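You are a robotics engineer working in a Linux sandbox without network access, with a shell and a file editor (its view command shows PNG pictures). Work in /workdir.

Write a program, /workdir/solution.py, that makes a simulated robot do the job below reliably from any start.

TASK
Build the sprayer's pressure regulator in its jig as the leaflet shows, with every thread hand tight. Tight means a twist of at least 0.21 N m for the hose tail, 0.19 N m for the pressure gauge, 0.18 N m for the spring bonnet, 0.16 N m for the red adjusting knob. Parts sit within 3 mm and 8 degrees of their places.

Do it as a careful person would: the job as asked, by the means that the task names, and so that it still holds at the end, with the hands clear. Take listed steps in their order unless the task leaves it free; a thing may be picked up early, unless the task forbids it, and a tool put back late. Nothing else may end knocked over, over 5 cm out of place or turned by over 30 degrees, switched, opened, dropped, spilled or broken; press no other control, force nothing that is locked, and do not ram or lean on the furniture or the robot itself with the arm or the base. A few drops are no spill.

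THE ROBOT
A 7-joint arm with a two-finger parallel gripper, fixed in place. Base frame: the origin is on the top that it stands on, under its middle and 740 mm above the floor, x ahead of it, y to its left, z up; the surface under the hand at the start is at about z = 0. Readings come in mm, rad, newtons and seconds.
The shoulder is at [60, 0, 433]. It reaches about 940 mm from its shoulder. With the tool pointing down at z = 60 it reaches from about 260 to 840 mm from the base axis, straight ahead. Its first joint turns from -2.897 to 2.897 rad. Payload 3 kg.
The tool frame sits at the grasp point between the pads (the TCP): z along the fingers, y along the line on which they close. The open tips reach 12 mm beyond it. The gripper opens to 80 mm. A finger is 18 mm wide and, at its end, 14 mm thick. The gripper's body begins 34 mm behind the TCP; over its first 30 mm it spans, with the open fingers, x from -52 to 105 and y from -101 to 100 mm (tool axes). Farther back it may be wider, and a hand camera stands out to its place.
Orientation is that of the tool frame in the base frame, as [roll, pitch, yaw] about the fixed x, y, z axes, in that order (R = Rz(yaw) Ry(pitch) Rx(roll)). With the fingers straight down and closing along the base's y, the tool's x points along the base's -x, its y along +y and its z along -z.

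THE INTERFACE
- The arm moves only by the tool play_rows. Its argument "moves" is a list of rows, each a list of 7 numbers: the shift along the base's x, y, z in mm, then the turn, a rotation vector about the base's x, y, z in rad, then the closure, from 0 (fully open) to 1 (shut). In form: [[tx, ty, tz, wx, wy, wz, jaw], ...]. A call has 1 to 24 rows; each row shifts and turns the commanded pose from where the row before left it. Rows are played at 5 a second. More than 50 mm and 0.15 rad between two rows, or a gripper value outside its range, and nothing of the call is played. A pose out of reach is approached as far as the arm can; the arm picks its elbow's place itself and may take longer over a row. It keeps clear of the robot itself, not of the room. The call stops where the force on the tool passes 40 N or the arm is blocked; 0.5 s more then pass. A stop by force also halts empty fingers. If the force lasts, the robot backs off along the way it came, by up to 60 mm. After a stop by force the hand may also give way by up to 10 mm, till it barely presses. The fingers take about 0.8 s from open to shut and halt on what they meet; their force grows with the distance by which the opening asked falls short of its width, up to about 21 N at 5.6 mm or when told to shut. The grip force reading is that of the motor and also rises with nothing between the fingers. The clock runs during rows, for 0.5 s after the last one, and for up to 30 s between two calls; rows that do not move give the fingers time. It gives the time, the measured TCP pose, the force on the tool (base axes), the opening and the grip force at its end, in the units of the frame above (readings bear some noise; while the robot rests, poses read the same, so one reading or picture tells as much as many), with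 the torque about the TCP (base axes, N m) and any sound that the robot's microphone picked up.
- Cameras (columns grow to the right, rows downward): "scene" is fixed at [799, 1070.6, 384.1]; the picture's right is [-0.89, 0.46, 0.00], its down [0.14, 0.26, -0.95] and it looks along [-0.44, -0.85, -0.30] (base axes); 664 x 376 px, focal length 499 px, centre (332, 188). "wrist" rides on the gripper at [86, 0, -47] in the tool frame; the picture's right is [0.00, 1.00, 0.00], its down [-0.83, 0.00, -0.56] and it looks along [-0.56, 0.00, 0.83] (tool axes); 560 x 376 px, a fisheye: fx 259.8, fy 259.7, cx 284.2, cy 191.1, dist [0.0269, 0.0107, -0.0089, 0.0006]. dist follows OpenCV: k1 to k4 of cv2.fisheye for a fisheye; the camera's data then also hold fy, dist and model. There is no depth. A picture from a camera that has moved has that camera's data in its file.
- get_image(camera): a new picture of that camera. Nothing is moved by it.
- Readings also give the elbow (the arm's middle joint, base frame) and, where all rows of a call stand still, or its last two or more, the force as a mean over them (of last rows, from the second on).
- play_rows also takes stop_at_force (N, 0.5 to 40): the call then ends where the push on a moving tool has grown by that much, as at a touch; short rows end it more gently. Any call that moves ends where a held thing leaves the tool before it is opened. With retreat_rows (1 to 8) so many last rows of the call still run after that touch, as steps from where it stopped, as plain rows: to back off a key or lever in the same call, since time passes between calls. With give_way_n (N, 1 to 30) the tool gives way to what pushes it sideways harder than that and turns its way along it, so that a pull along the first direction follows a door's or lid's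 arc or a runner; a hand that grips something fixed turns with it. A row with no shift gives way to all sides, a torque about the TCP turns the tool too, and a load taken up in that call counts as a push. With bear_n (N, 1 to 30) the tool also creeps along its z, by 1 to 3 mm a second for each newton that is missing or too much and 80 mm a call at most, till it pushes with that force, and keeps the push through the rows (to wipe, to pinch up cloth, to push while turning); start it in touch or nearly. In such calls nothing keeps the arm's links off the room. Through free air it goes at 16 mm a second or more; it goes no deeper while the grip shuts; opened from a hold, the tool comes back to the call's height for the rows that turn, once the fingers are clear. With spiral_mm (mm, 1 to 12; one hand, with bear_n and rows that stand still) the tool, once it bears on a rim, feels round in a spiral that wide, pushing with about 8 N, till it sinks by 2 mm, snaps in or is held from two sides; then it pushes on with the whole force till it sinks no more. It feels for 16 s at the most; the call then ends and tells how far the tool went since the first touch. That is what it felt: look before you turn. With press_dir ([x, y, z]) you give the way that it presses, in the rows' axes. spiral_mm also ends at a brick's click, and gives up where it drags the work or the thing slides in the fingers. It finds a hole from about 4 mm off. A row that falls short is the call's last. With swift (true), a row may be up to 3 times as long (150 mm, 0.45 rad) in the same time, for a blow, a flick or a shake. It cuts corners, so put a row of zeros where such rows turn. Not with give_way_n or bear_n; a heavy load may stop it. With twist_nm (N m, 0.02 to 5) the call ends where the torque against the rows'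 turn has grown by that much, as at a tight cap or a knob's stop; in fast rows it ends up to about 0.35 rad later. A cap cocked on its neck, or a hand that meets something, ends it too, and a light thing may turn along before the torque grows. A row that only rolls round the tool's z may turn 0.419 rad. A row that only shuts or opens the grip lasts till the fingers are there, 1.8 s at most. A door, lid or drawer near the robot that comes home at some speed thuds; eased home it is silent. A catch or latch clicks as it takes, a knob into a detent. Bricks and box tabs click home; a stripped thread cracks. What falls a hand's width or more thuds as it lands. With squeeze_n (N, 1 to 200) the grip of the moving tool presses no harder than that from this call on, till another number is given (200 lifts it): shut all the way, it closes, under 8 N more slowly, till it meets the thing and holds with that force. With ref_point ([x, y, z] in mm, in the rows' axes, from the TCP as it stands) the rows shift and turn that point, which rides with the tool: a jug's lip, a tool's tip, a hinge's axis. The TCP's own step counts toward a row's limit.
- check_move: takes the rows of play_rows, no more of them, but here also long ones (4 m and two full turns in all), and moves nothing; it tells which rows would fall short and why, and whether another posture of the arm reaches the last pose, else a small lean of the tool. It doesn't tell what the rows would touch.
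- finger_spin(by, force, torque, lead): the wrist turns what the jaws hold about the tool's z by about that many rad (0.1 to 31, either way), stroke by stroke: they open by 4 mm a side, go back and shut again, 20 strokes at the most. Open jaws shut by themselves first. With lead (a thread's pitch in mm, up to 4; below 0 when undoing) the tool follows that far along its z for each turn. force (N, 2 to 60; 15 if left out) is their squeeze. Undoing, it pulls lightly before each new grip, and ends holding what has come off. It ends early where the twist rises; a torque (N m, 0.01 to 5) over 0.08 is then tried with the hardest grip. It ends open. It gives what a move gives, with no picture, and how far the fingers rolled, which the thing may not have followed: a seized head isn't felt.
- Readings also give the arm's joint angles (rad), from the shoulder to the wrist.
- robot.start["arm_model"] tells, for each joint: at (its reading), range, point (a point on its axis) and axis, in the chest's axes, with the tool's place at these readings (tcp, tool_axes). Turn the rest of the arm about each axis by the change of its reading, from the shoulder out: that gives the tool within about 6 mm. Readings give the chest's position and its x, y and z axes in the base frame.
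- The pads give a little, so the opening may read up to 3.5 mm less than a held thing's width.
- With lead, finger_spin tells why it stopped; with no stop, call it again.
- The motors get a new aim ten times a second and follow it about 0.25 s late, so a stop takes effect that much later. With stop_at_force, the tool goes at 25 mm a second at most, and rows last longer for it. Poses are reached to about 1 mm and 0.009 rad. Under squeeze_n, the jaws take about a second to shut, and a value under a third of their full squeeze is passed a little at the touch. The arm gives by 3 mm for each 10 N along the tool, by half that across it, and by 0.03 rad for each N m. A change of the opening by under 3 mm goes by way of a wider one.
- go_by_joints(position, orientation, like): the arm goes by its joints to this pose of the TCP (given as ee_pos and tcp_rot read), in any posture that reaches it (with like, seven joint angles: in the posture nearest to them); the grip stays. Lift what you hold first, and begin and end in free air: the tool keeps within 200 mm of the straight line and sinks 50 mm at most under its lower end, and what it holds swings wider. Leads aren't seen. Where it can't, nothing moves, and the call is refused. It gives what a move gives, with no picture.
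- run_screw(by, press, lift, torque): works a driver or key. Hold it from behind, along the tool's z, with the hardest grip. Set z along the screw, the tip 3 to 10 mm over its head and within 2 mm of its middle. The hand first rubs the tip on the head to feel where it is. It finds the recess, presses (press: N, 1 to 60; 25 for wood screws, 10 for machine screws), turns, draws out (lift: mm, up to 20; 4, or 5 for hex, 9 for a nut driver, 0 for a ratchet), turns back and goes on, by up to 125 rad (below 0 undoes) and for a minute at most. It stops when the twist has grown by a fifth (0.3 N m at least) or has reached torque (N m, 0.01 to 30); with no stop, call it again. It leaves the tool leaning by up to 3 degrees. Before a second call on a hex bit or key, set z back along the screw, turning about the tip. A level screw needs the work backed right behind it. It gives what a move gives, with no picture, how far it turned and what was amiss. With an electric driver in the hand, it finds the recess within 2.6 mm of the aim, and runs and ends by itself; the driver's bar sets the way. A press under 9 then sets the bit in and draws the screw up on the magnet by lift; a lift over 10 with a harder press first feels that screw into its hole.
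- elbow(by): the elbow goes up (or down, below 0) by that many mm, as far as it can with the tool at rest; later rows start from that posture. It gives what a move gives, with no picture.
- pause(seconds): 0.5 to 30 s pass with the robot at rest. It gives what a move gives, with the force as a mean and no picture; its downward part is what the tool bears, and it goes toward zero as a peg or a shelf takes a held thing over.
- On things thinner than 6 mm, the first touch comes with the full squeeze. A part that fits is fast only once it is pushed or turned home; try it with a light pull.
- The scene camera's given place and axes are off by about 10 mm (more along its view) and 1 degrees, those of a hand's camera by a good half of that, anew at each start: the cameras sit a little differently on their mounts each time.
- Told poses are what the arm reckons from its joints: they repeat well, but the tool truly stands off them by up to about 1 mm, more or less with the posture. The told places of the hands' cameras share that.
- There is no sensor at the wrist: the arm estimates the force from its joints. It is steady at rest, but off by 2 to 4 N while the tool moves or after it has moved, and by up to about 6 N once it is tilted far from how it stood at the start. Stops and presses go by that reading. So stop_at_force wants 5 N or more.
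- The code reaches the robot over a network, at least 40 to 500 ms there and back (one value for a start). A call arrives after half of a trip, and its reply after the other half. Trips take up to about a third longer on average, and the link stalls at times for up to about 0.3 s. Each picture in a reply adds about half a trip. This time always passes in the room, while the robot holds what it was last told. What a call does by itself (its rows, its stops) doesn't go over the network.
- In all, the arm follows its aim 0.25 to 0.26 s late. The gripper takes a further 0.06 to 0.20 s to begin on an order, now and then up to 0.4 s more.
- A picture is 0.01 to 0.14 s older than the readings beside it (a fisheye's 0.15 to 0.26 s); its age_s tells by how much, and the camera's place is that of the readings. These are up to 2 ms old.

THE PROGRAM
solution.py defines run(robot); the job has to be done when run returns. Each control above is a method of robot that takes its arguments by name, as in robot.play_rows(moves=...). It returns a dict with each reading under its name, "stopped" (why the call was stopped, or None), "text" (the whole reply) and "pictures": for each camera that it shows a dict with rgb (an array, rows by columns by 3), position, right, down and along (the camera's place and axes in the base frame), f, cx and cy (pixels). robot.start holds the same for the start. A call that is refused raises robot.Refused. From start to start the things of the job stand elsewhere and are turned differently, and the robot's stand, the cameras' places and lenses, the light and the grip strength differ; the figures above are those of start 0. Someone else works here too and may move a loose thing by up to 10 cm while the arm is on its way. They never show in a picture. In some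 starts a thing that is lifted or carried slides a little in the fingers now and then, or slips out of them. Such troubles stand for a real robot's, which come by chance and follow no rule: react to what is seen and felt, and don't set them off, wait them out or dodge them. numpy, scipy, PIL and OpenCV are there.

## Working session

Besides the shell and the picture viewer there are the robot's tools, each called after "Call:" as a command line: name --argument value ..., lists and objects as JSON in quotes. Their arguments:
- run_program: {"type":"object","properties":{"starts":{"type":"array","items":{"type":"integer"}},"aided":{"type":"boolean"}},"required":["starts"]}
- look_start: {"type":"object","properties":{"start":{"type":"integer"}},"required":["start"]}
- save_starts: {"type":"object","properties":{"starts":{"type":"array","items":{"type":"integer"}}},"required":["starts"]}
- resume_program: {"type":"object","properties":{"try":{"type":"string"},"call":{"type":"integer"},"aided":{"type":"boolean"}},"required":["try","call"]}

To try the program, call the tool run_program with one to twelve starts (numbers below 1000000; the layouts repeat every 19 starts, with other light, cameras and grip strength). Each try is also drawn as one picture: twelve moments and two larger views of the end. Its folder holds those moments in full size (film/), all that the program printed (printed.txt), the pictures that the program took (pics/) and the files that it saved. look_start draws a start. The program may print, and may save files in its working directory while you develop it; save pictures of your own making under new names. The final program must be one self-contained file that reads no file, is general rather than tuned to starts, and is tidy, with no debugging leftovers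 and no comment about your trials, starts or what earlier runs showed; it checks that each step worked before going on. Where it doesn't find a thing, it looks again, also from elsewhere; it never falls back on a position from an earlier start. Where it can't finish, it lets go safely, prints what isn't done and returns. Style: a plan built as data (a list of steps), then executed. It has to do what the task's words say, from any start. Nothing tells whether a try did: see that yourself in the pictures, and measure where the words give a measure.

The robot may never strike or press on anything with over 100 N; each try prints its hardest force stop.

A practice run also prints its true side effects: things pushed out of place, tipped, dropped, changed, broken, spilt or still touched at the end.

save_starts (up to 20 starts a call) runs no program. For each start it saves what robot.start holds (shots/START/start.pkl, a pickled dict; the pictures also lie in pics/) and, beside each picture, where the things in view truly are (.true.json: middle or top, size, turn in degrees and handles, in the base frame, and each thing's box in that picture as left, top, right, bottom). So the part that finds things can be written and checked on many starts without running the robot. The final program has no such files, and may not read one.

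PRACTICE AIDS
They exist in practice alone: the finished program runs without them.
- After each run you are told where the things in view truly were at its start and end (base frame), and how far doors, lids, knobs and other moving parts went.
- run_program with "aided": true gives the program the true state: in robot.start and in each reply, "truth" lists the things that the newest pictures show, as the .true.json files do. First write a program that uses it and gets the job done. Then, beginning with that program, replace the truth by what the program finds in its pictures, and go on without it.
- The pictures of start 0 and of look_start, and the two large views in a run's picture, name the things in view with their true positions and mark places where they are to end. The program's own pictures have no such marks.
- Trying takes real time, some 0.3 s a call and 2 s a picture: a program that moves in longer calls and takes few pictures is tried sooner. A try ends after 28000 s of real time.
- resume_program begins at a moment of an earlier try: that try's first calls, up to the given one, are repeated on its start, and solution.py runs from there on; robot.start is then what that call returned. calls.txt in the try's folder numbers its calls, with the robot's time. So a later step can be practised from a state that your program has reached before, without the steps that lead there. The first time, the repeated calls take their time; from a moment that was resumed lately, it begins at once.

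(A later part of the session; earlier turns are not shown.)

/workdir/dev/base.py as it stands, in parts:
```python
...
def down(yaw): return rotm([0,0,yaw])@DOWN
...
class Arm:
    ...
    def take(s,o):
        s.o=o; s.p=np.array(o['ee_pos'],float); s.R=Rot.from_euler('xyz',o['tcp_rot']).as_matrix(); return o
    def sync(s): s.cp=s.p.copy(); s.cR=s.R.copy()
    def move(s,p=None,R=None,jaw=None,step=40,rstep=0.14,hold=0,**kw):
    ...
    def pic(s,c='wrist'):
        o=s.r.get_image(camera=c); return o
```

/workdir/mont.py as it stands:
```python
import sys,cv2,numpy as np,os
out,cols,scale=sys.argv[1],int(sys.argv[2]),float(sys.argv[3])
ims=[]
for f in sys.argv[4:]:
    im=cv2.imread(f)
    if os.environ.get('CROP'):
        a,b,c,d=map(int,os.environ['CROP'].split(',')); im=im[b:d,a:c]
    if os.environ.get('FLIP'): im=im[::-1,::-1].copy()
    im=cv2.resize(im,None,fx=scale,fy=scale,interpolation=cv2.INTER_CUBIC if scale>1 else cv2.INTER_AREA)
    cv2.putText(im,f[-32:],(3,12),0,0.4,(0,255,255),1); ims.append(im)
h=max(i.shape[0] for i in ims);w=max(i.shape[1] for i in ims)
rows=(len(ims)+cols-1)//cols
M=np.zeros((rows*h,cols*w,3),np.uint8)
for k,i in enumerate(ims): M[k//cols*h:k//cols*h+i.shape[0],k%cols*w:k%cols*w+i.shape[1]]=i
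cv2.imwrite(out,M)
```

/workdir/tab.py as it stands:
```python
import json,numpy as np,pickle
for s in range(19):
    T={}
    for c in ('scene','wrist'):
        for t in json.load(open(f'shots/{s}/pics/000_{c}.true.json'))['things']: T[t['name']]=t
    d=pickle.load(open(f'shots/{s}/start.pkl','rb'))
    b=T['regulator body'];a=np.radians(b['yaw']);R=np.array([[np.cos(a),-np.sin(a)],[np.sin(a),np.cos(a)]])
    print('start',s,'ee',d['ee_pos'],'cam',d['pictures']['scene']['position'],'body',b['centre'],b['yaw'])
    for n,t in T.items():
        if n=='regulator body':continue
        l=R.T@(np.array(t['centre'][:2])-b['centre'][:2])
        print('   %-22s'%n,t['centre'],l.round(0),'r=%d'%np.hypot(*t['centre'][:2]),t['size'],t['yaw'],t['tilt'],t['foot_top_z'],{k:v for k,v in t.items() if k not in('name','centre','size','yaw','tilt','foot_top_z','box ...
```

View /workdir/runs/004_start5/film.png

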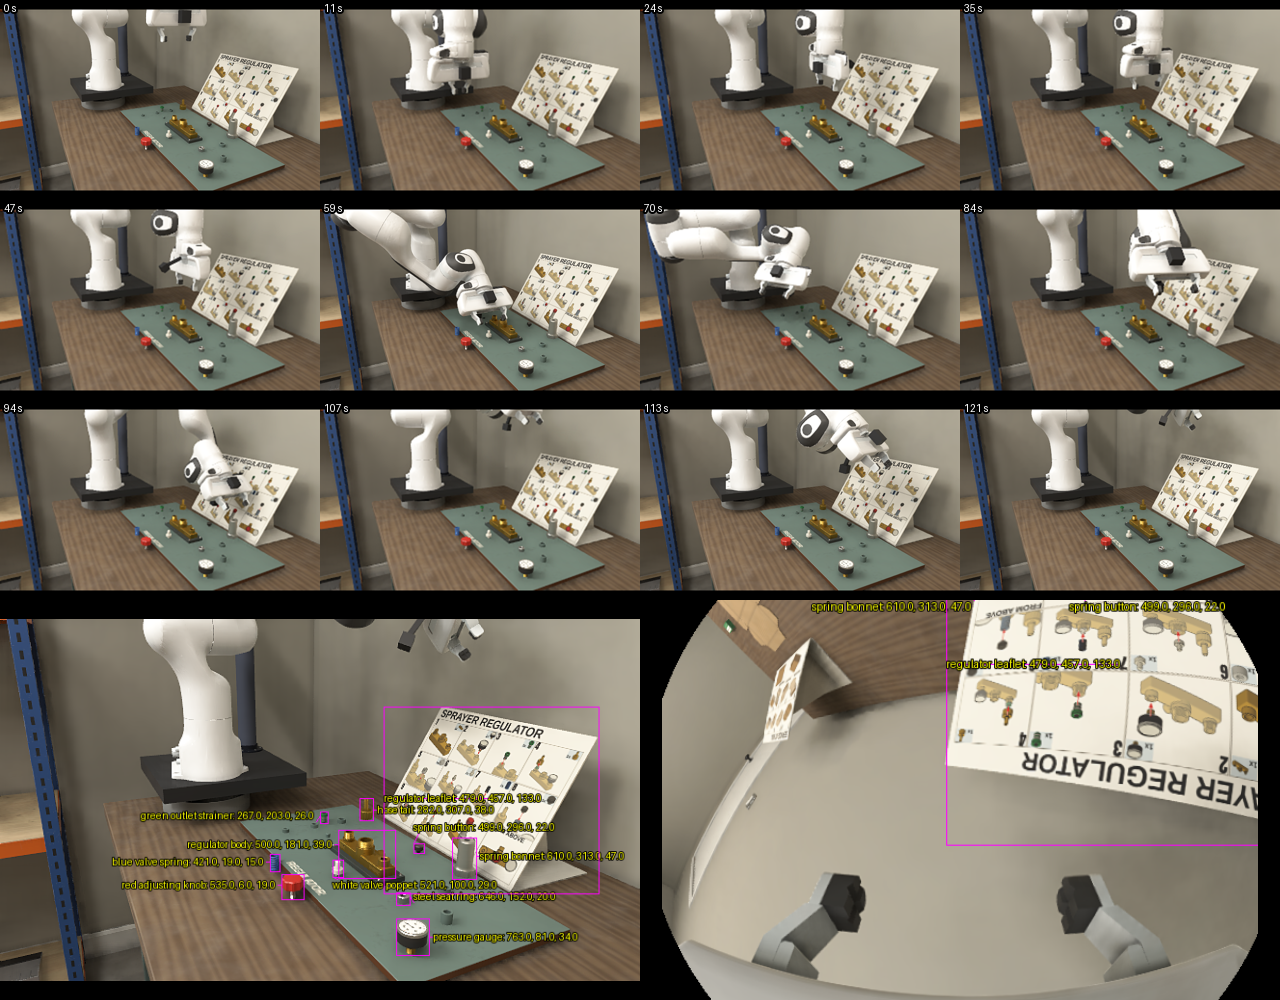

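View /workdir/m0.png

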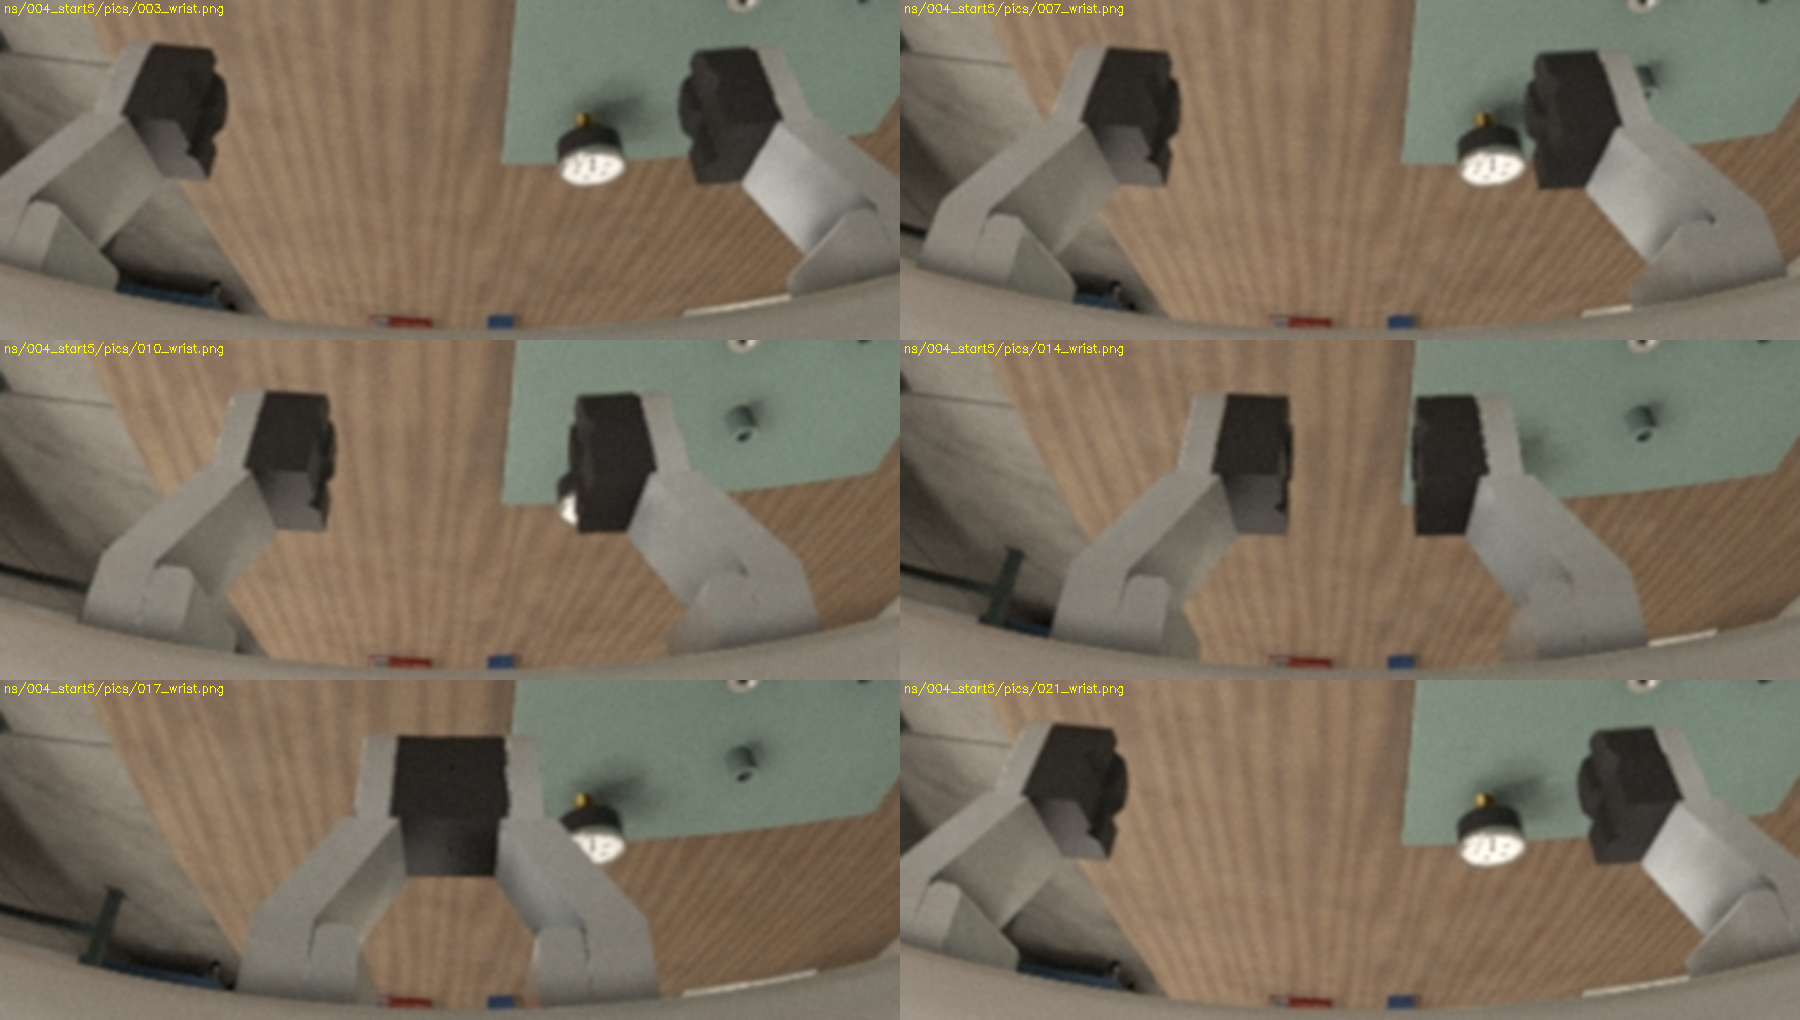

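View /workdir/m1.png

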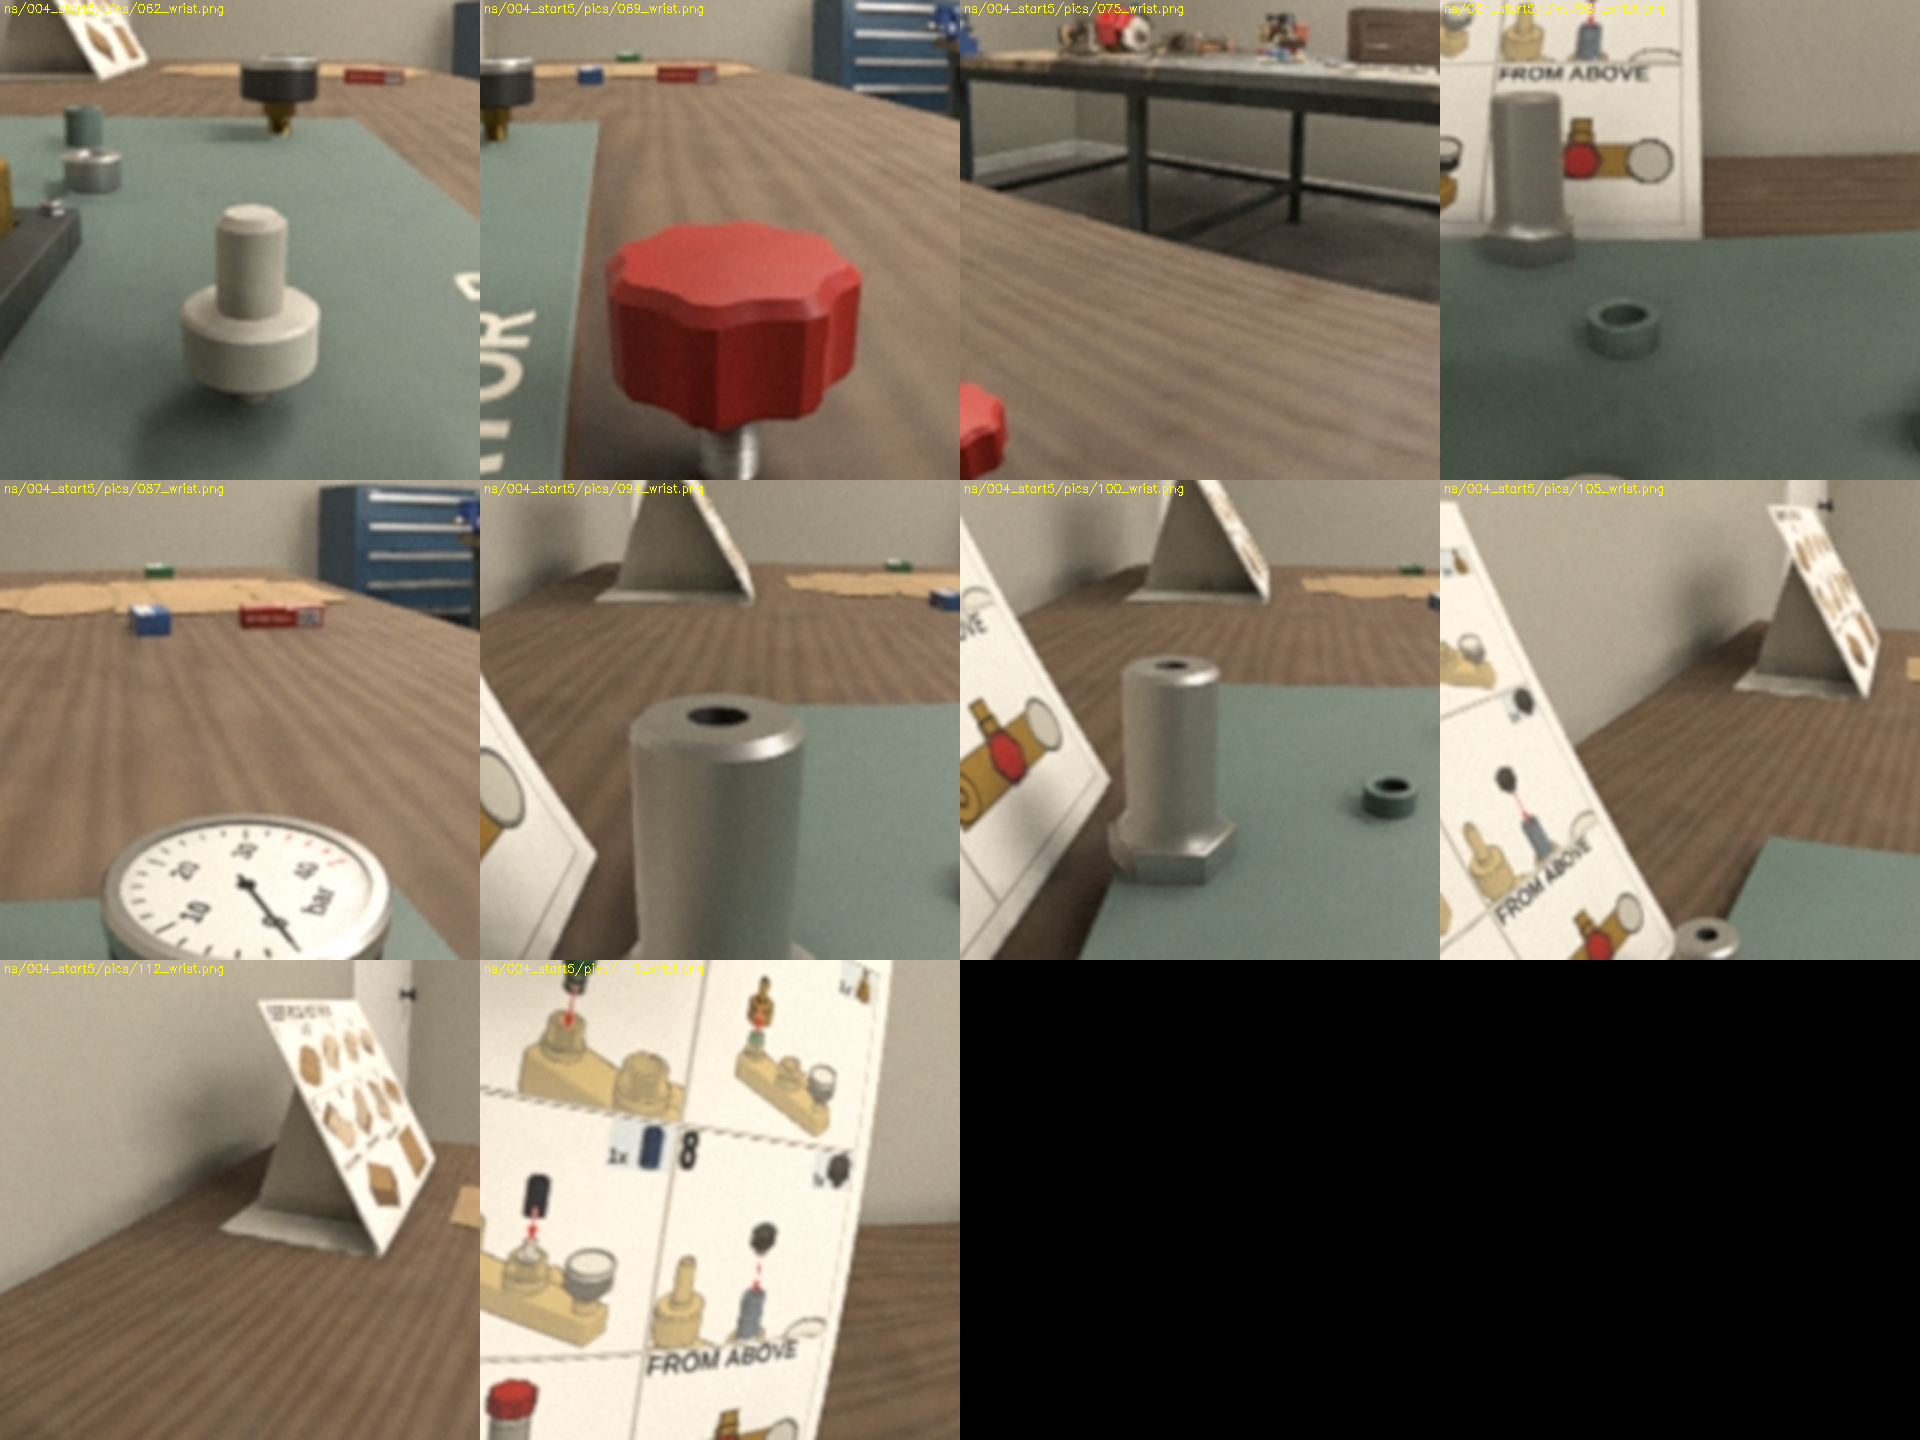

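```bash
cd /workdir; python3 -c "
import pickle,numpy as np
np.set_printoptions(precision=4,suppress=True,linewidth=200)
for s in pickle.load(open('runs/004_start5/e2.pkl','rb')):
    c=s['pic']; print(s['tag'],s['p'],s['w'],s['q'],(s['R'].T@(c['position']-s['p'])).round(2),s['R'].T@c['along'])
"
```

```text
jaw [500.   -0.2 200.2] 80.2 [0.077, 0.159, -0.073, 2.597, 0.031, 0.386, -0.023] [ 85.6   -1.08 -48.3 ] [-0.5623  0.0025  0.8269]
jaw [500.   -0.2 200.2] 60.0 [0.077, 0.159, -0.073, 2.599, 0.031, 0.386, -0.023] [ 85.6   -1.08 -48.2 ] [-0.5623  0.0025  0.8269]
jaw [500.   -0.2 200.1] 39.9 [0.077, 0.159, -0.073, 2.599, 0.031, 0.384, -0.023] [ 85.6   -1.08 -48.3 ] [-0.5622  0.0025  0.827 ]
jaw [499.9  -0.2 200.1] 20.1 [0.077, 0.159, -0.073, 2.599, 0.031, 0.384, -0.023] [ 85.5   -1.08 -48.3 ] [-0.5622  0.0025  0.827 ]
jaw [499.9  -0.2 200. ] 0.0 [0.077, 0.159, -0.073, 2.597, 0.031, 0.384, -0.023] [ 85.6   -1.08 -48.3 ] [-0.5621  0.0025  0.827 ]
jaw [499.9  -0.2 199.9] 79.8 [0.077, 0.161, -0.073, 2.599, 0.031, 0.384, -0.023] [ 85.6   -1.08 -48.3 ] [-0.5621  0.0024  0.8271]
body [500.2 181.  200. ] 79.8 [0.562, 0.236, -0.159, 2.478, 0.086, 0.433, 1.899] [ 85.1    0.26 -48.57] [-0.56   -0.0004  0.8285]
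body [499.8 180.8 110.1] 79.8 [0.553, 0.496, -0.12, 2.421, 0.243, 0.236, 1.782] [ 85.1    0.36 -48.47] [-0.5599 -0.0006  0.8286]
body [500.  180.8 200.2] 79.8 [0.435, 0.23, -0.04, 2.484, 0.028, 0.424, 1.152] [ 84.92  -0.45 -48.5 ] [-0.5601  0.001   0.8285]
body [500.4 180.5 110.5] 79.8 [0.419, 0.49, -0.021, 2.428, 0.056, 0.222, 1.131] [ 85.37  -0.1  -48.23] [-0.5615  0.001   0.8275]
body [500.  180.7 199.8] 79.8 [0.239, 0.234, 0.14, 2.482, -0.077, 0.428, 0.443] [ 85.4   -0.69 -48.57] [-0.5618  0.0013  0.8273]
body [500.1 180.8 110.4] 79.8 [0.29, 0.492, 0.073, 2.426, -0.15, 0.227, 0.499] [ 85.6   -0.69 -48.57] [-0.5616  0.0015  0.8274]
body [499.9 180.4 200.1] 79.8 [0.031, 0.244, 0.332, 2.48, -0.185, 0.433, -0.265] [ 85.91  -0.33 -48.56] [-0.5634  0.0017  0.8263]
body [499.5 181.  110.3] 79.8 [0.148, 0.503, 0.178, 2.417, -0.358, 0.243, -0.133] [ 85.91  -1.04 -48.56] [-0.5634  0.0019  0.8262]
body [499.6 180.6 200.3] 79.8 [-0.171, 0.269, 0.52, 2.473, -0.309, 0.454, -0.96] [ 86.5   -0.07 -48.73] [-0.564  -0.0007  0.8258]
body [499.6 180.9 110.2] 79.8 [0.0, 0.524, 0.298, 2.396, -0.562, 0.283, -0.77] [ 86.4   -0.37 -48.63] [-0.5641 -0.0006  0.8258]
white valve poppet [539.3 100.2  95.2] 79.8 [-1.178, 1.293, 1.005, 2.484, -2.854, 1.025, 1.862] [ 84.87  -0.53 -47.98] [-0.5615  0.0002  0.8275]
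red adjusting knob [552.7   3.3  95. ] 79.8 [-1.36, 1.267, 0.998, 2.466, -2.854, 0.979, 1.871] [ 84.85  -0.57 -47.68] [-0.5616 -0.0002  0.8274]
blue valve spring [443.9   1.6 174.1] 79.8 [-1.518, 1.724, 1.213, 2.861, -2.66, 2.128, 2.072] [ 84.52  -0.39 -47.49] [-0.5615 -0.0001  0.8275]
steel seat ring [663.2 167.  131.9] 79.8 [-0.993, 1.503, 1.124, 1.909, -0.78, 0.56, -1.215] [ 85.25  -0.35 -48.41] [-0.5648  0.0011  0.8253]
pressure gauge [784.2  75.9 131.8] 79.8 [0.529, 1.056, -0.333, 1.749, 0.613, -0.382, 0.047] [ 84.66  -0.78 -47.86] [-0.5612  0.0006  0.8277]
spring bonnet [611.3 311.7 140. ] 79.8 [1.124, 0.932, -0.4, 2.079, 0.766, -0.487, 0.147] [ 84.64  -0.73 -47.75] [-0.5624  0.0011  0.8268]
spring button [530.4 294.8 152.7] 79.8 [1.569, 0.995, -0.859, 2.45, 0.038, -0.576, 1.037] [ 84.86  -1.08 -48.01] [-0.5635  0.0013  0.8262]
green outlet strainer [488.6 282.  287.5] 79.8 [1.702, 0.403, -1.052, 2.735, 0.002, -0.574, 0.468] [ 85.04  -0.8  -48.2 ] [-0.5628 -0.001   0.8265]
regulator body [719.7 210.3 302.9] 79.8 [0.178, 0.506, 0.028, 2.11, -0.489, -0.337, 0.291] [ 85.12  -0.81 -48.21] [-0.5627  0.0006  0.8267]
hose tail [498.9 375.2 260.7] 79.8 [0.143, 0.332, 0.492, 2.229, -2.14, 0.253, 1.461] [ 85.82  -0.88 -48.22] [-0.5643 -0.0007  0.8256]
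```

```bash
cd /workdir; cat > dev/cam.py <<'E'
import numpy as np, cv2, pickle, json, glob
from scipy.spatial.transform import Rotation as Rot
from scipy.optimize import least_squares
np.set_printoptions(precision=3,suppress=True,linewidth=200)
def rotm(v): return Rot.from_rotvec(v).as_matrix()
class View:
    def __init__(s,c,off=np.zeros(6)):
        s.c=c; s.rgb=c.get('rgb'); s.p0=np.array(c['position'],float); R=np.array([c['right'],c['down'],c['along']]).T
        s.R0=Rot.from_matrix(R).as_matrix(); s.f=np.array([c['f'],c.get('fy',c['f'])]); s.cc=np.array([c['cx'],c['cy']]); s.k=c.get('dist'); s.set(off)
    def set(s,off):
        s.p=s.p0+s.R0@off[:3]; s.R=s.R0@rotm(off[3:6]); return s
    def proj(s,X):
        P=(np.asarray(X,float)-s.p)@s.R
        if s.k is None: return P[...,:2]/P[...,2:]*s.f+s.cc
        r=np.hypot(P[...,0],P[...,1])+1e-12; t=np.arctan2(r,P[...,2]); k=s.k; t2=t*t
        d=t*(1+t2*(k[0]+t2*(k[1]+t2*(k[2]+t2*k[3]))))
        return P[...,:2]*(d/r)[...,None]*s.f+s.cc
    def ray(s,uv):
        m=(np.asarray(uv,float)-s.cc)/s.f; d=np.hypot(m[...,0],m[...,1])+1e-12; t=d.copy(); k=s.k
        if k is None: t=np.arctan(d)
        else:
          for _ in range(8):
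            t2=t*t; t=d/(1+t2*(k[0]+t2*(k[1]+t2*(k[2]+t2*k[3]))))
        return np.concatenate([m*(np.sin(t)/d)[...,None],np.cos(t)[...,None]],-1)@s.R.T
    def sample(s,X):
        uv=s.proj(X).astype(np.float32); return cv2.remap(s.rgb,uv[...,0],uv[...,1],cv2.INTER_CUBIC)
def load(f):
    c=json.load(open(f[:-4]+'.json')); c['rgb']=cv2.imread(f)[...,::-1].copy(); return c
def matches(V):
    sift=cv2.SIFT_create(contrastThreshold=0.02,enable_precise_upscale=True); K=[]
    for v in V:
        m=np.zeros(v.rgb.shape[:2],np.uint8); m[:255]=1; m[:330,200:360]=1
        k,d=sift.detectAndCompute(cv2.cvtColor(v.rgb,cv2.COLOR_RGB2GRAY),m); K.append((np.array([p.pt for p in k]),d))
    M=[]; bf=cv2.BFMatcher()
    for i in range(len(V)):
        for j in range(i):
            if np.linalg.norm(V[i].p-V[j].p)<20: continue
            m=[a for a,b in bf.knnMatch(K[i][1],K[j][1],k=2) if a.distance<.7*b.distance]
            if len(m)<8: continue
            a=K[i][0][[x.queryIdx for x in m]]; b=K[j][0][[x.trainIdx for x in m]]
            ok=abs(epi(V[i],V[j],a,b))<12
            if ok.sum()>6: M.append((i,j,a[ok],b[ok]))
    return M
def epi(A,B,a,b):
    ra,rb=A.ray(a),B.ray(b); t=A.p-B.p; t/=np.linalg.norm(t); na=np.cross(t,ra); nb=np.cross(t,rb)
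    return 260*(na*rb).sum(1)/np.sqrt((na**2).sum(1)+(nb**2).sum(1))
E
cat > dev/ba.py <<'E'
from cam import *
S=pickle.load(open('../runs/004_start5/e2.pkl','rb'))[5:]
for mode in ('cam','tcp'):
    V=[View(s['pic']) for s in S]
    if mode=='tcp':
        t=np.mean([s['R'].T@(v.p0-s['p']) for s,v in zip(S,V)],0); Rm=Rot.from_matrix([s['R'].T@v.R0 for s,v in zip(S,V)]).mean().as_matrix(); print(t,Rm)
        for s,v in zip(S,V): v.p0=s['p']+s['R']@t; v.R0=s['R']@Rm; v.set(np.zeros(6))
    M=matches(V); print(len(M),sum(len(m[2]) for m in M)); f0=V[0].f.copy(); c0=V[0].cc.copy()
    for n in (6,9):
        def res(x):
            for v in V:
                v.set(x)
                if n>6: v.f=f0+x[6]; v.cc=c0+x[7:9]
            return np.concatenate([epi(V[i],V[j],a,b) for i,j,a,b in M])
        r=least_squares(res,np.zeros(n),loss='soft_l1',f_scale=.3,x_scale='jac'); r=least_squares(res,r.x,loss='cauchy',f_scale=.4,x_scale='jac')
        print(mode,r.x[:3],np.degrees(r.x[3:6]),r.x[6:],np.median(abs(r.fun)))
E
cd dev; python3 ba.py
```

```text
122 4339
cam [ 1.873  4.641 -6.59 ] [ 0.2   -0.007 -0.251] [] 0.2413694104131319
cam [ 1.816  4.783 -6.608] [ 0.139 -0.05  -0.25 ] [-0.018 -0.239  0.359] 0.239189240014998
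[ 85.307  -0.529 -48.262] [[-0.001 -0.827 -0.562]
 [ 1.    -0.002  0.001]
 [-0.001 -0.562  0.827]]
123 4347
tcp [ 2.193  3.892 -6.256] [ 0.182 -0.034 -0.318] [] 0.26218956576385355
tcp [ 2.03   3.985 -6.153] [ 0.132 -0.178 -0.32 ] [-0.147 -0.763  0.258] 0.25903236820931547
```

Call:
save_starts --starts '[20,29,32,35,36,1001,100007]'

```text
shots/20: start.pkl, pics/000_scene.true.json, pics/000_wrist.true.json
shots/29: start.pkl, pics/000_scene.true.json, pics/000_wrist.true.json
shots/32: start.pkl, pics/000_scene.true.json, pics/000_wrist.true.json
shots/35: start.pkl, pics/000_scene.true.json, pics/000_wrist.true.json
shots/36: start.pkl, pics/000_scene.true.json, pics/000_wrist.true.json
shots/1001: start.pkl, pics/000_scene.true.json, pics/000_wrist.true.json
shots/100007: start.pkl, pics/000_scene.true.json, pics/000_wrist.true.json
```

```bash
cd /workdir; sed -i 's/for s in range(19)/import sys\nfor s in map(int,sys.argv[1:])/' tab.py; python3 tab.py 20 29 32 35 36 1001 100007 | sed 's/\.0\b//g' | grep -v ' 0 \[' 
```

```text
Traceback (most recent call last):
  File "/workdir/tab.py", line 8, in <module>
    b=T['regulator body'];a=np.radians(b['yaw']);R=np.array([[np.cos(a),-np.sin(a)],[np.sin(a),np.cos(a)]])
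      ~^^^^^^^^^^^^^^^^^^
KeyError: 'regulator body'
```

```bash
cd /workdir; ls shots shots/20/pics; cat shots/20/pics/000_scene.true.json | cut -c1-600; echo; python3 mont.py m1.png 3 0.9 shots/{20,29,32,35,36,1001}/pics/000_scene.png
```

```text
shots:
0
1
10
100007
1001
11
12
13
14
15
16
17
18
2
20
29
3
32
35
36
4
5
6
7
8
9

shots/20/pics:
000_scene.json
000_scene.png
000_scene.true.json
000_wrist.json
000_wrist.png
000_wrist.true.json
{"time_s": 0.0, "things": [{"name": "steel seat ring", "centre": [30.0, 404.0, 20.0], "size": [20.0, 20.0, 12.0], "yaw": -116.0, "tilt": 0, "foot_top_z": [14.0, 26.0], "box": [329, 233, 338, 241]}, {"name": "white valve poppet", "centre": [295.0, 233.0, 15.0], "size": [20.0, 20.0, 30.0], "yaw": -113.0, "tilt": 0, "foot_top_z": [0.0, 30.0], "box": [218, 271, 230, 289]}, {"name": "blue valve spring", "centre": [203.0, 579.0, 29.0], "size": [18.0, 17.0, 30.0], "yaw": -32.0, "tilt": 0, "foot_top_z": [14.0, 44.0], "box": [418, 252, 429, 270]}, {"name": "spring button", "centre": [213.0, 516.0, 22.0
```

View /workdir/m1.png

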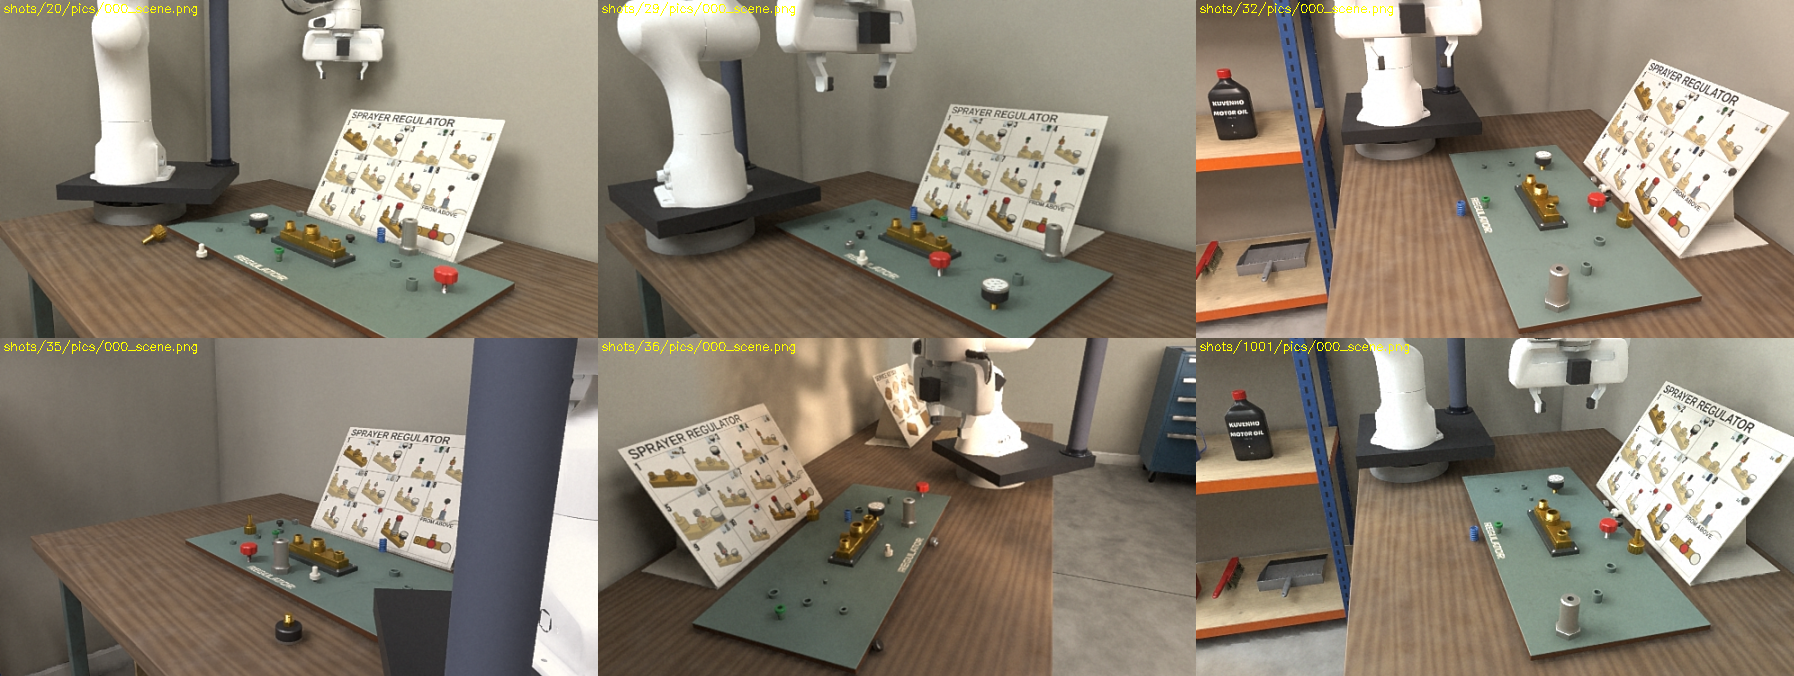

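```bash
cd /workdir/dev; python3 -c "
import json
for c in ('scene','wrist'): print([t['name'] for t in json.load(open('../shots/20/pics/000_%s.true.json'%c))['things']])"; cat > meas.py <<'E'
from cam import *
def ortho(v,o,ex,ey,xr,yr,sc,tick=10):
    xs=np.arange(xr[0],xr[1],1/sc); ys=np.arange(yr[1],yr[0],-1/sc)
    X=np.array(o,float)+xs[None,:,None]*np.array(ex)+ys[:,None,None]*np.array(ey)
    im=v.sample(X)[...,::-1].copy(); ov=im.copy()
    for x in range(int(np.ceil(xr[0]/tick))*tick,int(xr[1]),tick):
        u=int(round((x-xr[0])*sc)); cv2.line(ov,(u,0),(u,im.shape[0]),(255,255,0),1)
    for y in range(int(np.ceil(yr[0]/tick))*tick,int(yr[1]),tick):
        u=int(round((yr[1]-y)*sc)); cv2.line(ov,(0,u),(im.shape[1],u),(255,255,0),1)
    im=cv2.addWeighted(im,.7,ov,.3,0)
    for x in range(int(np.ceil(xr[0]/tick))*tick,int(xr[1]),tick): cv2.putText(im,str(x),(int((x-xr[0])*sc)+1,10),0,.35,(0,255,255))
    for y in range(int(np.ceil(yr[0]/tick))*tick,int(yr[1]),tick): cv2.putText(im,str(y),(0,int((yr[1]-y)*sc)-1),0,.35,(0,255,255))
    return im
def tile(ims,cols,out):
    h=max(i.shape[0] for i in ims);w=max(i.shape[1] for i in ims); rows=(len(ims)+cols-1)//cols
    M=np.zeros((rows*h,cols*w,3),np.uint8)
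    for k,i in enumerate(ims): M[k//cols*h:k//cols*h+i.shape[0],k%cols*w:k%cols*w+i.shape[1]]=i
    cv2.imwrite(out,M)
E
cat > m1.py <<'E'
from meas import *
from scipy.ndimage import map_coordinates, gaussian_filter
from scipy.optimize import minimize
off=np.r_[1.873,4.641,-6.59,np.radians([.2,-.007,-.251])]
S=pickle.load(open('../runs/004_start5/e2.pkl','rb'))
V=[View(s['pic'],off) for s in S[7:16:2]]+[View(load(f),off) for f in sorted(glob.glob('../runs/003_start5/pics/*wrist.png'))[13:]]
G=[gaussian_filter(np.log(v.rgb[...,0]+15.),.5) for v in V]
a=np.linspace(0,2*np.pi,60,endpoint=False); U=np.c_[np.cos(a),np.sin(a),0*a]
def sc(x):
    t=0
    for v,g in zip(V,G):
        f=lambda r:map_coordinates(g,v.proj(x[:3]+r*U).T[::-1],order=1)
        t+=np.sqrt(abs(f(x[3]+.4)-f(x[3]-.4))).mean()
    return -t/len(V)
for x0 in ([438,170,58,6.5],[500,170,64,11],[562,170,52,7],[438,170,58,10],[500,170,63,15],[562,170,52,10.5]):
    best=min((minimize(sc,np.array(x0)+np.random.randn(4)*[1,1,2,.7],method='Nelder-Mead',options=dict(xatol=.02,fatol=1e-4,initial_simplex=np.array(x0)+np.random.randn(5,4)*[1,1,2,.5])) for _ in range(8)),key=lambda r:r.fun); print(best.x,best.fun)
tile([ortho(V[9],[500,170,42],[1,0,0],[0,1,0],(-100,100),(-40,55),5),ortho(V[5],[500,170,0],[1,0,0],[0,0,1],(-100,100),(-10,85),5),ortho(V[9],[500,170,24],[1,0,0],[0,1,0],(-100,100),(-40,55),5),ortho(V[7],[500,170,0],[1,0,0],[0,0,1],(-100,100),(-10,85),5)],2,'../m0.png')
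E
python3 m1.py
```

```text
['steel seat ring', 'white valve poppet', 'blue valve spring', 'spring button', 'green outlet strainer', 'hose tail', 'pressure gauge', 'spring bonnet', 'red adjusting knob', 'regulator leaflet']
['steel seat ring', 'white valve poppet', 'blue valve spring', 'spring button', 'green outlet strainer', 'hose tail', 'pressure gauge', 'spring bonnet', 'red adjusting knob', 'regulator leaflet']
[438.254 169.921  58.895   6.129] -0.6170868244616161
[500.239 169.923  64.807   9.925] -0.5858397041621463
[562.154 169.707  51.993   6.51 ] -0.561658090137321
[437.909 172.018  58.724   7.811] -0.3987000152737238
[500.478 170.104  64.952  14.079] -0.36777971720654373
[561.041 172.077  51.94    8.636] -0.39990069174850346
```

View /workdir/m0.png

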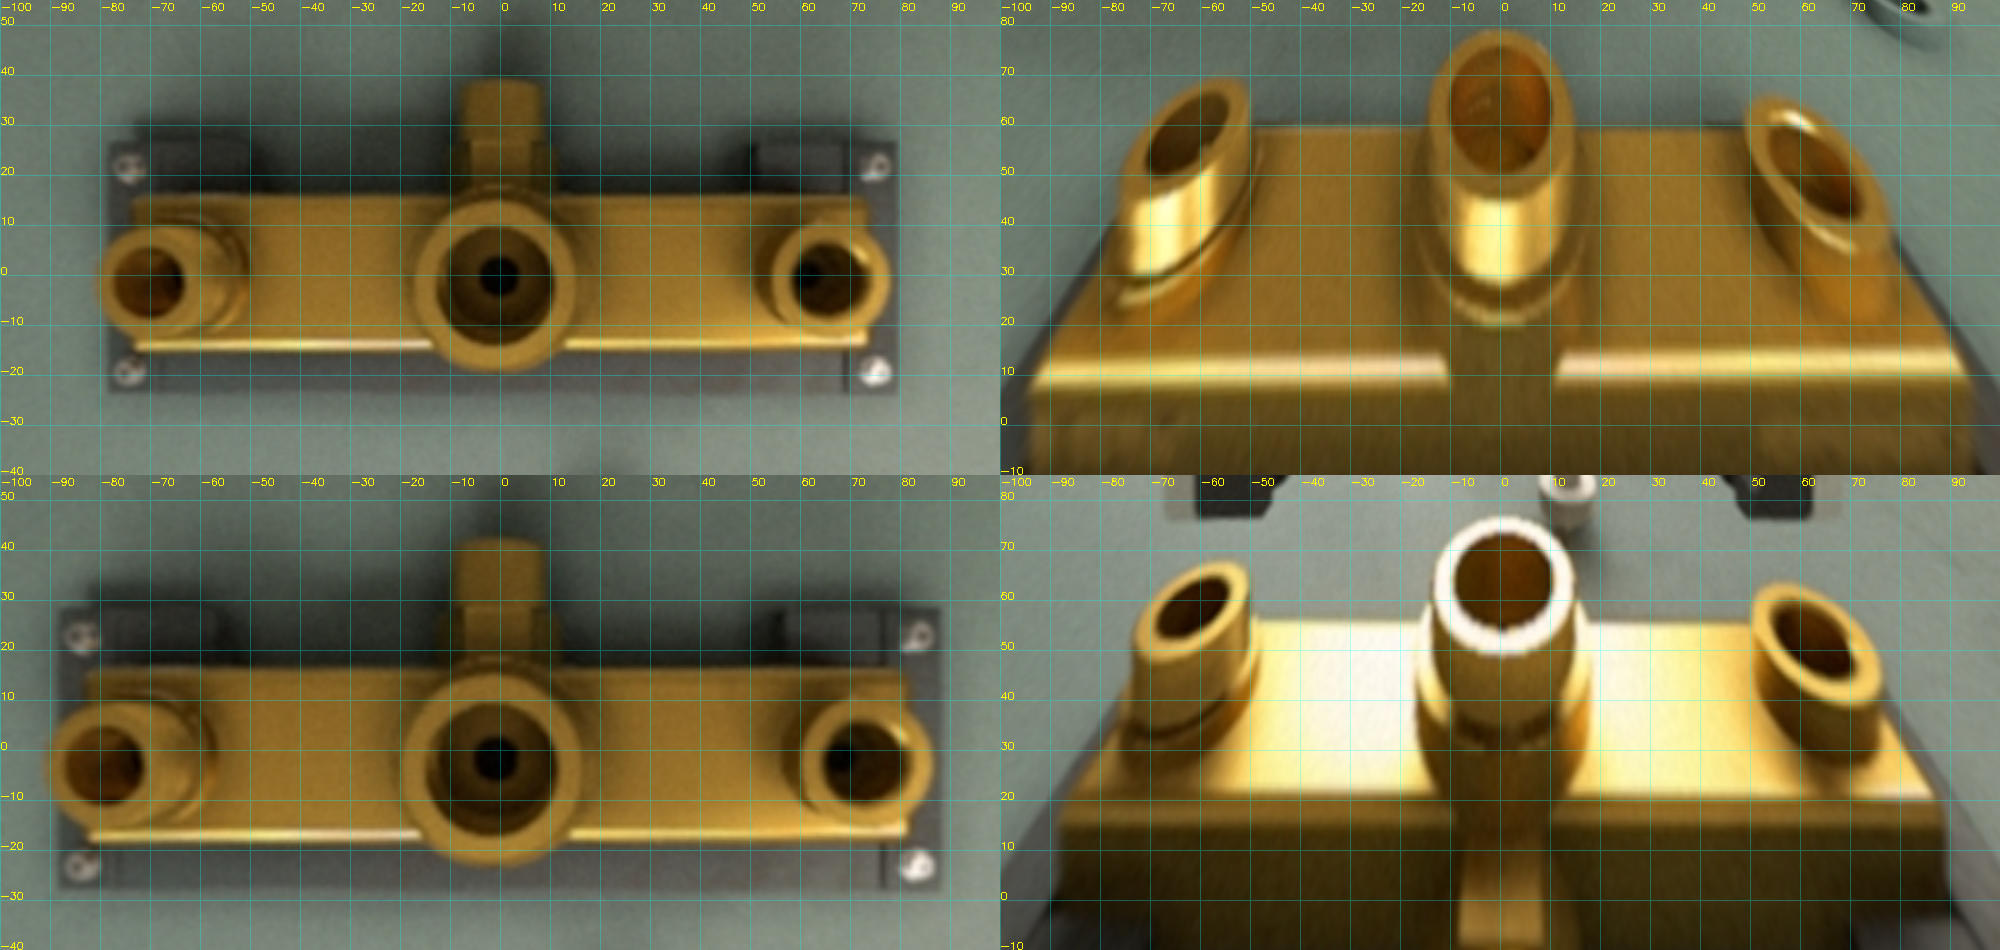

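```bash
cd /workdir; cat >> dev/base.py <<'E'
    def say(s,tag):
        o=s.o; extra=[l for l in o['text'].split('\n') if l.split(':')[0] not in ('time_s','ee_pos','tcp_rot','wrist_force','wrist_torque','width','gripper_force','joint angles','elbow','chest position','chest axes',"joints allow a turn about the tool's z of")]
        print(tag,o['time_s'],o['ee_pos'],'F',o['wrist_force'],'T',o['wrist_torque'],'w',o['width'],o['gripper_force'],' | '.join(extra))
    def rows(s,rows,**kw):
        return s.take(s.r.play_rows(moves=[[float(x) for x in r]+[s.jaw] for r in rows],**kw))
    def go(s,p=None,R=None,fine=False,**kw):
        p=s.p.copy() if p is None else np.array(p,float); R=s.cR if R is None else R
        s.sync(); o=s.move(p,R,**kw)
        if fine and not o['stopped']:
            s.move(hold=1); s.sync(); o=s.move(p,R,hold=1)
        s.cR=R
        return o
E
cat > dev/e3.py <<'E'
def run(robot):
    a=Arm(robot); S=[]
    T={t['name']:t for t in robot.start['truth']}
    def snap(tag):
        o=a.pic(); S.append(dict(tag=tag,p=a.p,R=a.R,w=a.o['width'],q=a.o['joint angles'],pic=o['pictures']['wrist'],truth=o['truth']))
        pickle.dump(S,open('e.pkl','wb'))
        print('   ',[(t['centre'],t['yaw'],t['tilt'],t['foot_top_z']) for t in o['truth'] if t['name']==tag])
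    plan=[('pressure gauge',32,562,51,.3),('green outlet strainer',26,438,58,0),('hose tail',18,438,66,.3),('steel seat ring',17,500,64,0),('white valve poppet',32,500,64,0),('blue valve spring',27,500,76,0),('spring button',18,500,92,0),('spring bonnet',52,500,104,.3),('red adjusting knob',30,500,118,.3)]
    for name,h,x,z,tq in plan:
        t=T[name]; c=np.array([*t['centre'][:2],t['foot_top_z'][0]]); R=down(np.radians(90 if c[1]>250 else 0))
        if name=='steel seat ring': R=down(np.radians(0))
        ex=R[:,0]
        a.go([*c[:2],150],R,jaw=0)
        a.go(c+[0,0,h+45],R,hold=1); snap(name)
        a.go(c+[0,0,h],R,fine=True,step=20); snap(name); a.say('at '+name)
        a.move(jaw=1-(t['size'][0]+8)/80)
        a.move(jaw=1,hold=2); a.say('shut')
        a.go([*c[:2],max(z+h+20,130)],step=25); 
        a.go([x,170,max(z+h+20,130)],down(np.pi/2),hold=1); snap(name)
        a.go([x,170,z+h+4],fine=True); a.say('over')
        a.rows([[0,0,-2,0,0,0]]*24,stop_at_force=6); a.say('down'); a.rows([[0]*6]*3); a.say('rest'); snap(name)
        if tq:
            a.rows([[0]*6]*8,bear_n=8,spiral_mm=3); a.say('spiral'); snap(name)
            for k in range(3):
                a.take(robot.finger_spin(by=20,force=20,torque=tq,lead=1.5)); a.say('spin'); snap(name)
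                if 'twist' in a.o['text'] and 'no stop' not in a.o['text']: break
        a.jaw=1-(t['size'][0]+10)/80; a.rows([[0]*6]*2)
        a.go([x,170,a.p[2]+40],hold=1); snap(name)
        a.go([x,170,170],down(np.pi/2))
E
cat dev/base.py dev/e3.py > solution.py
```

```text
(no output)
```

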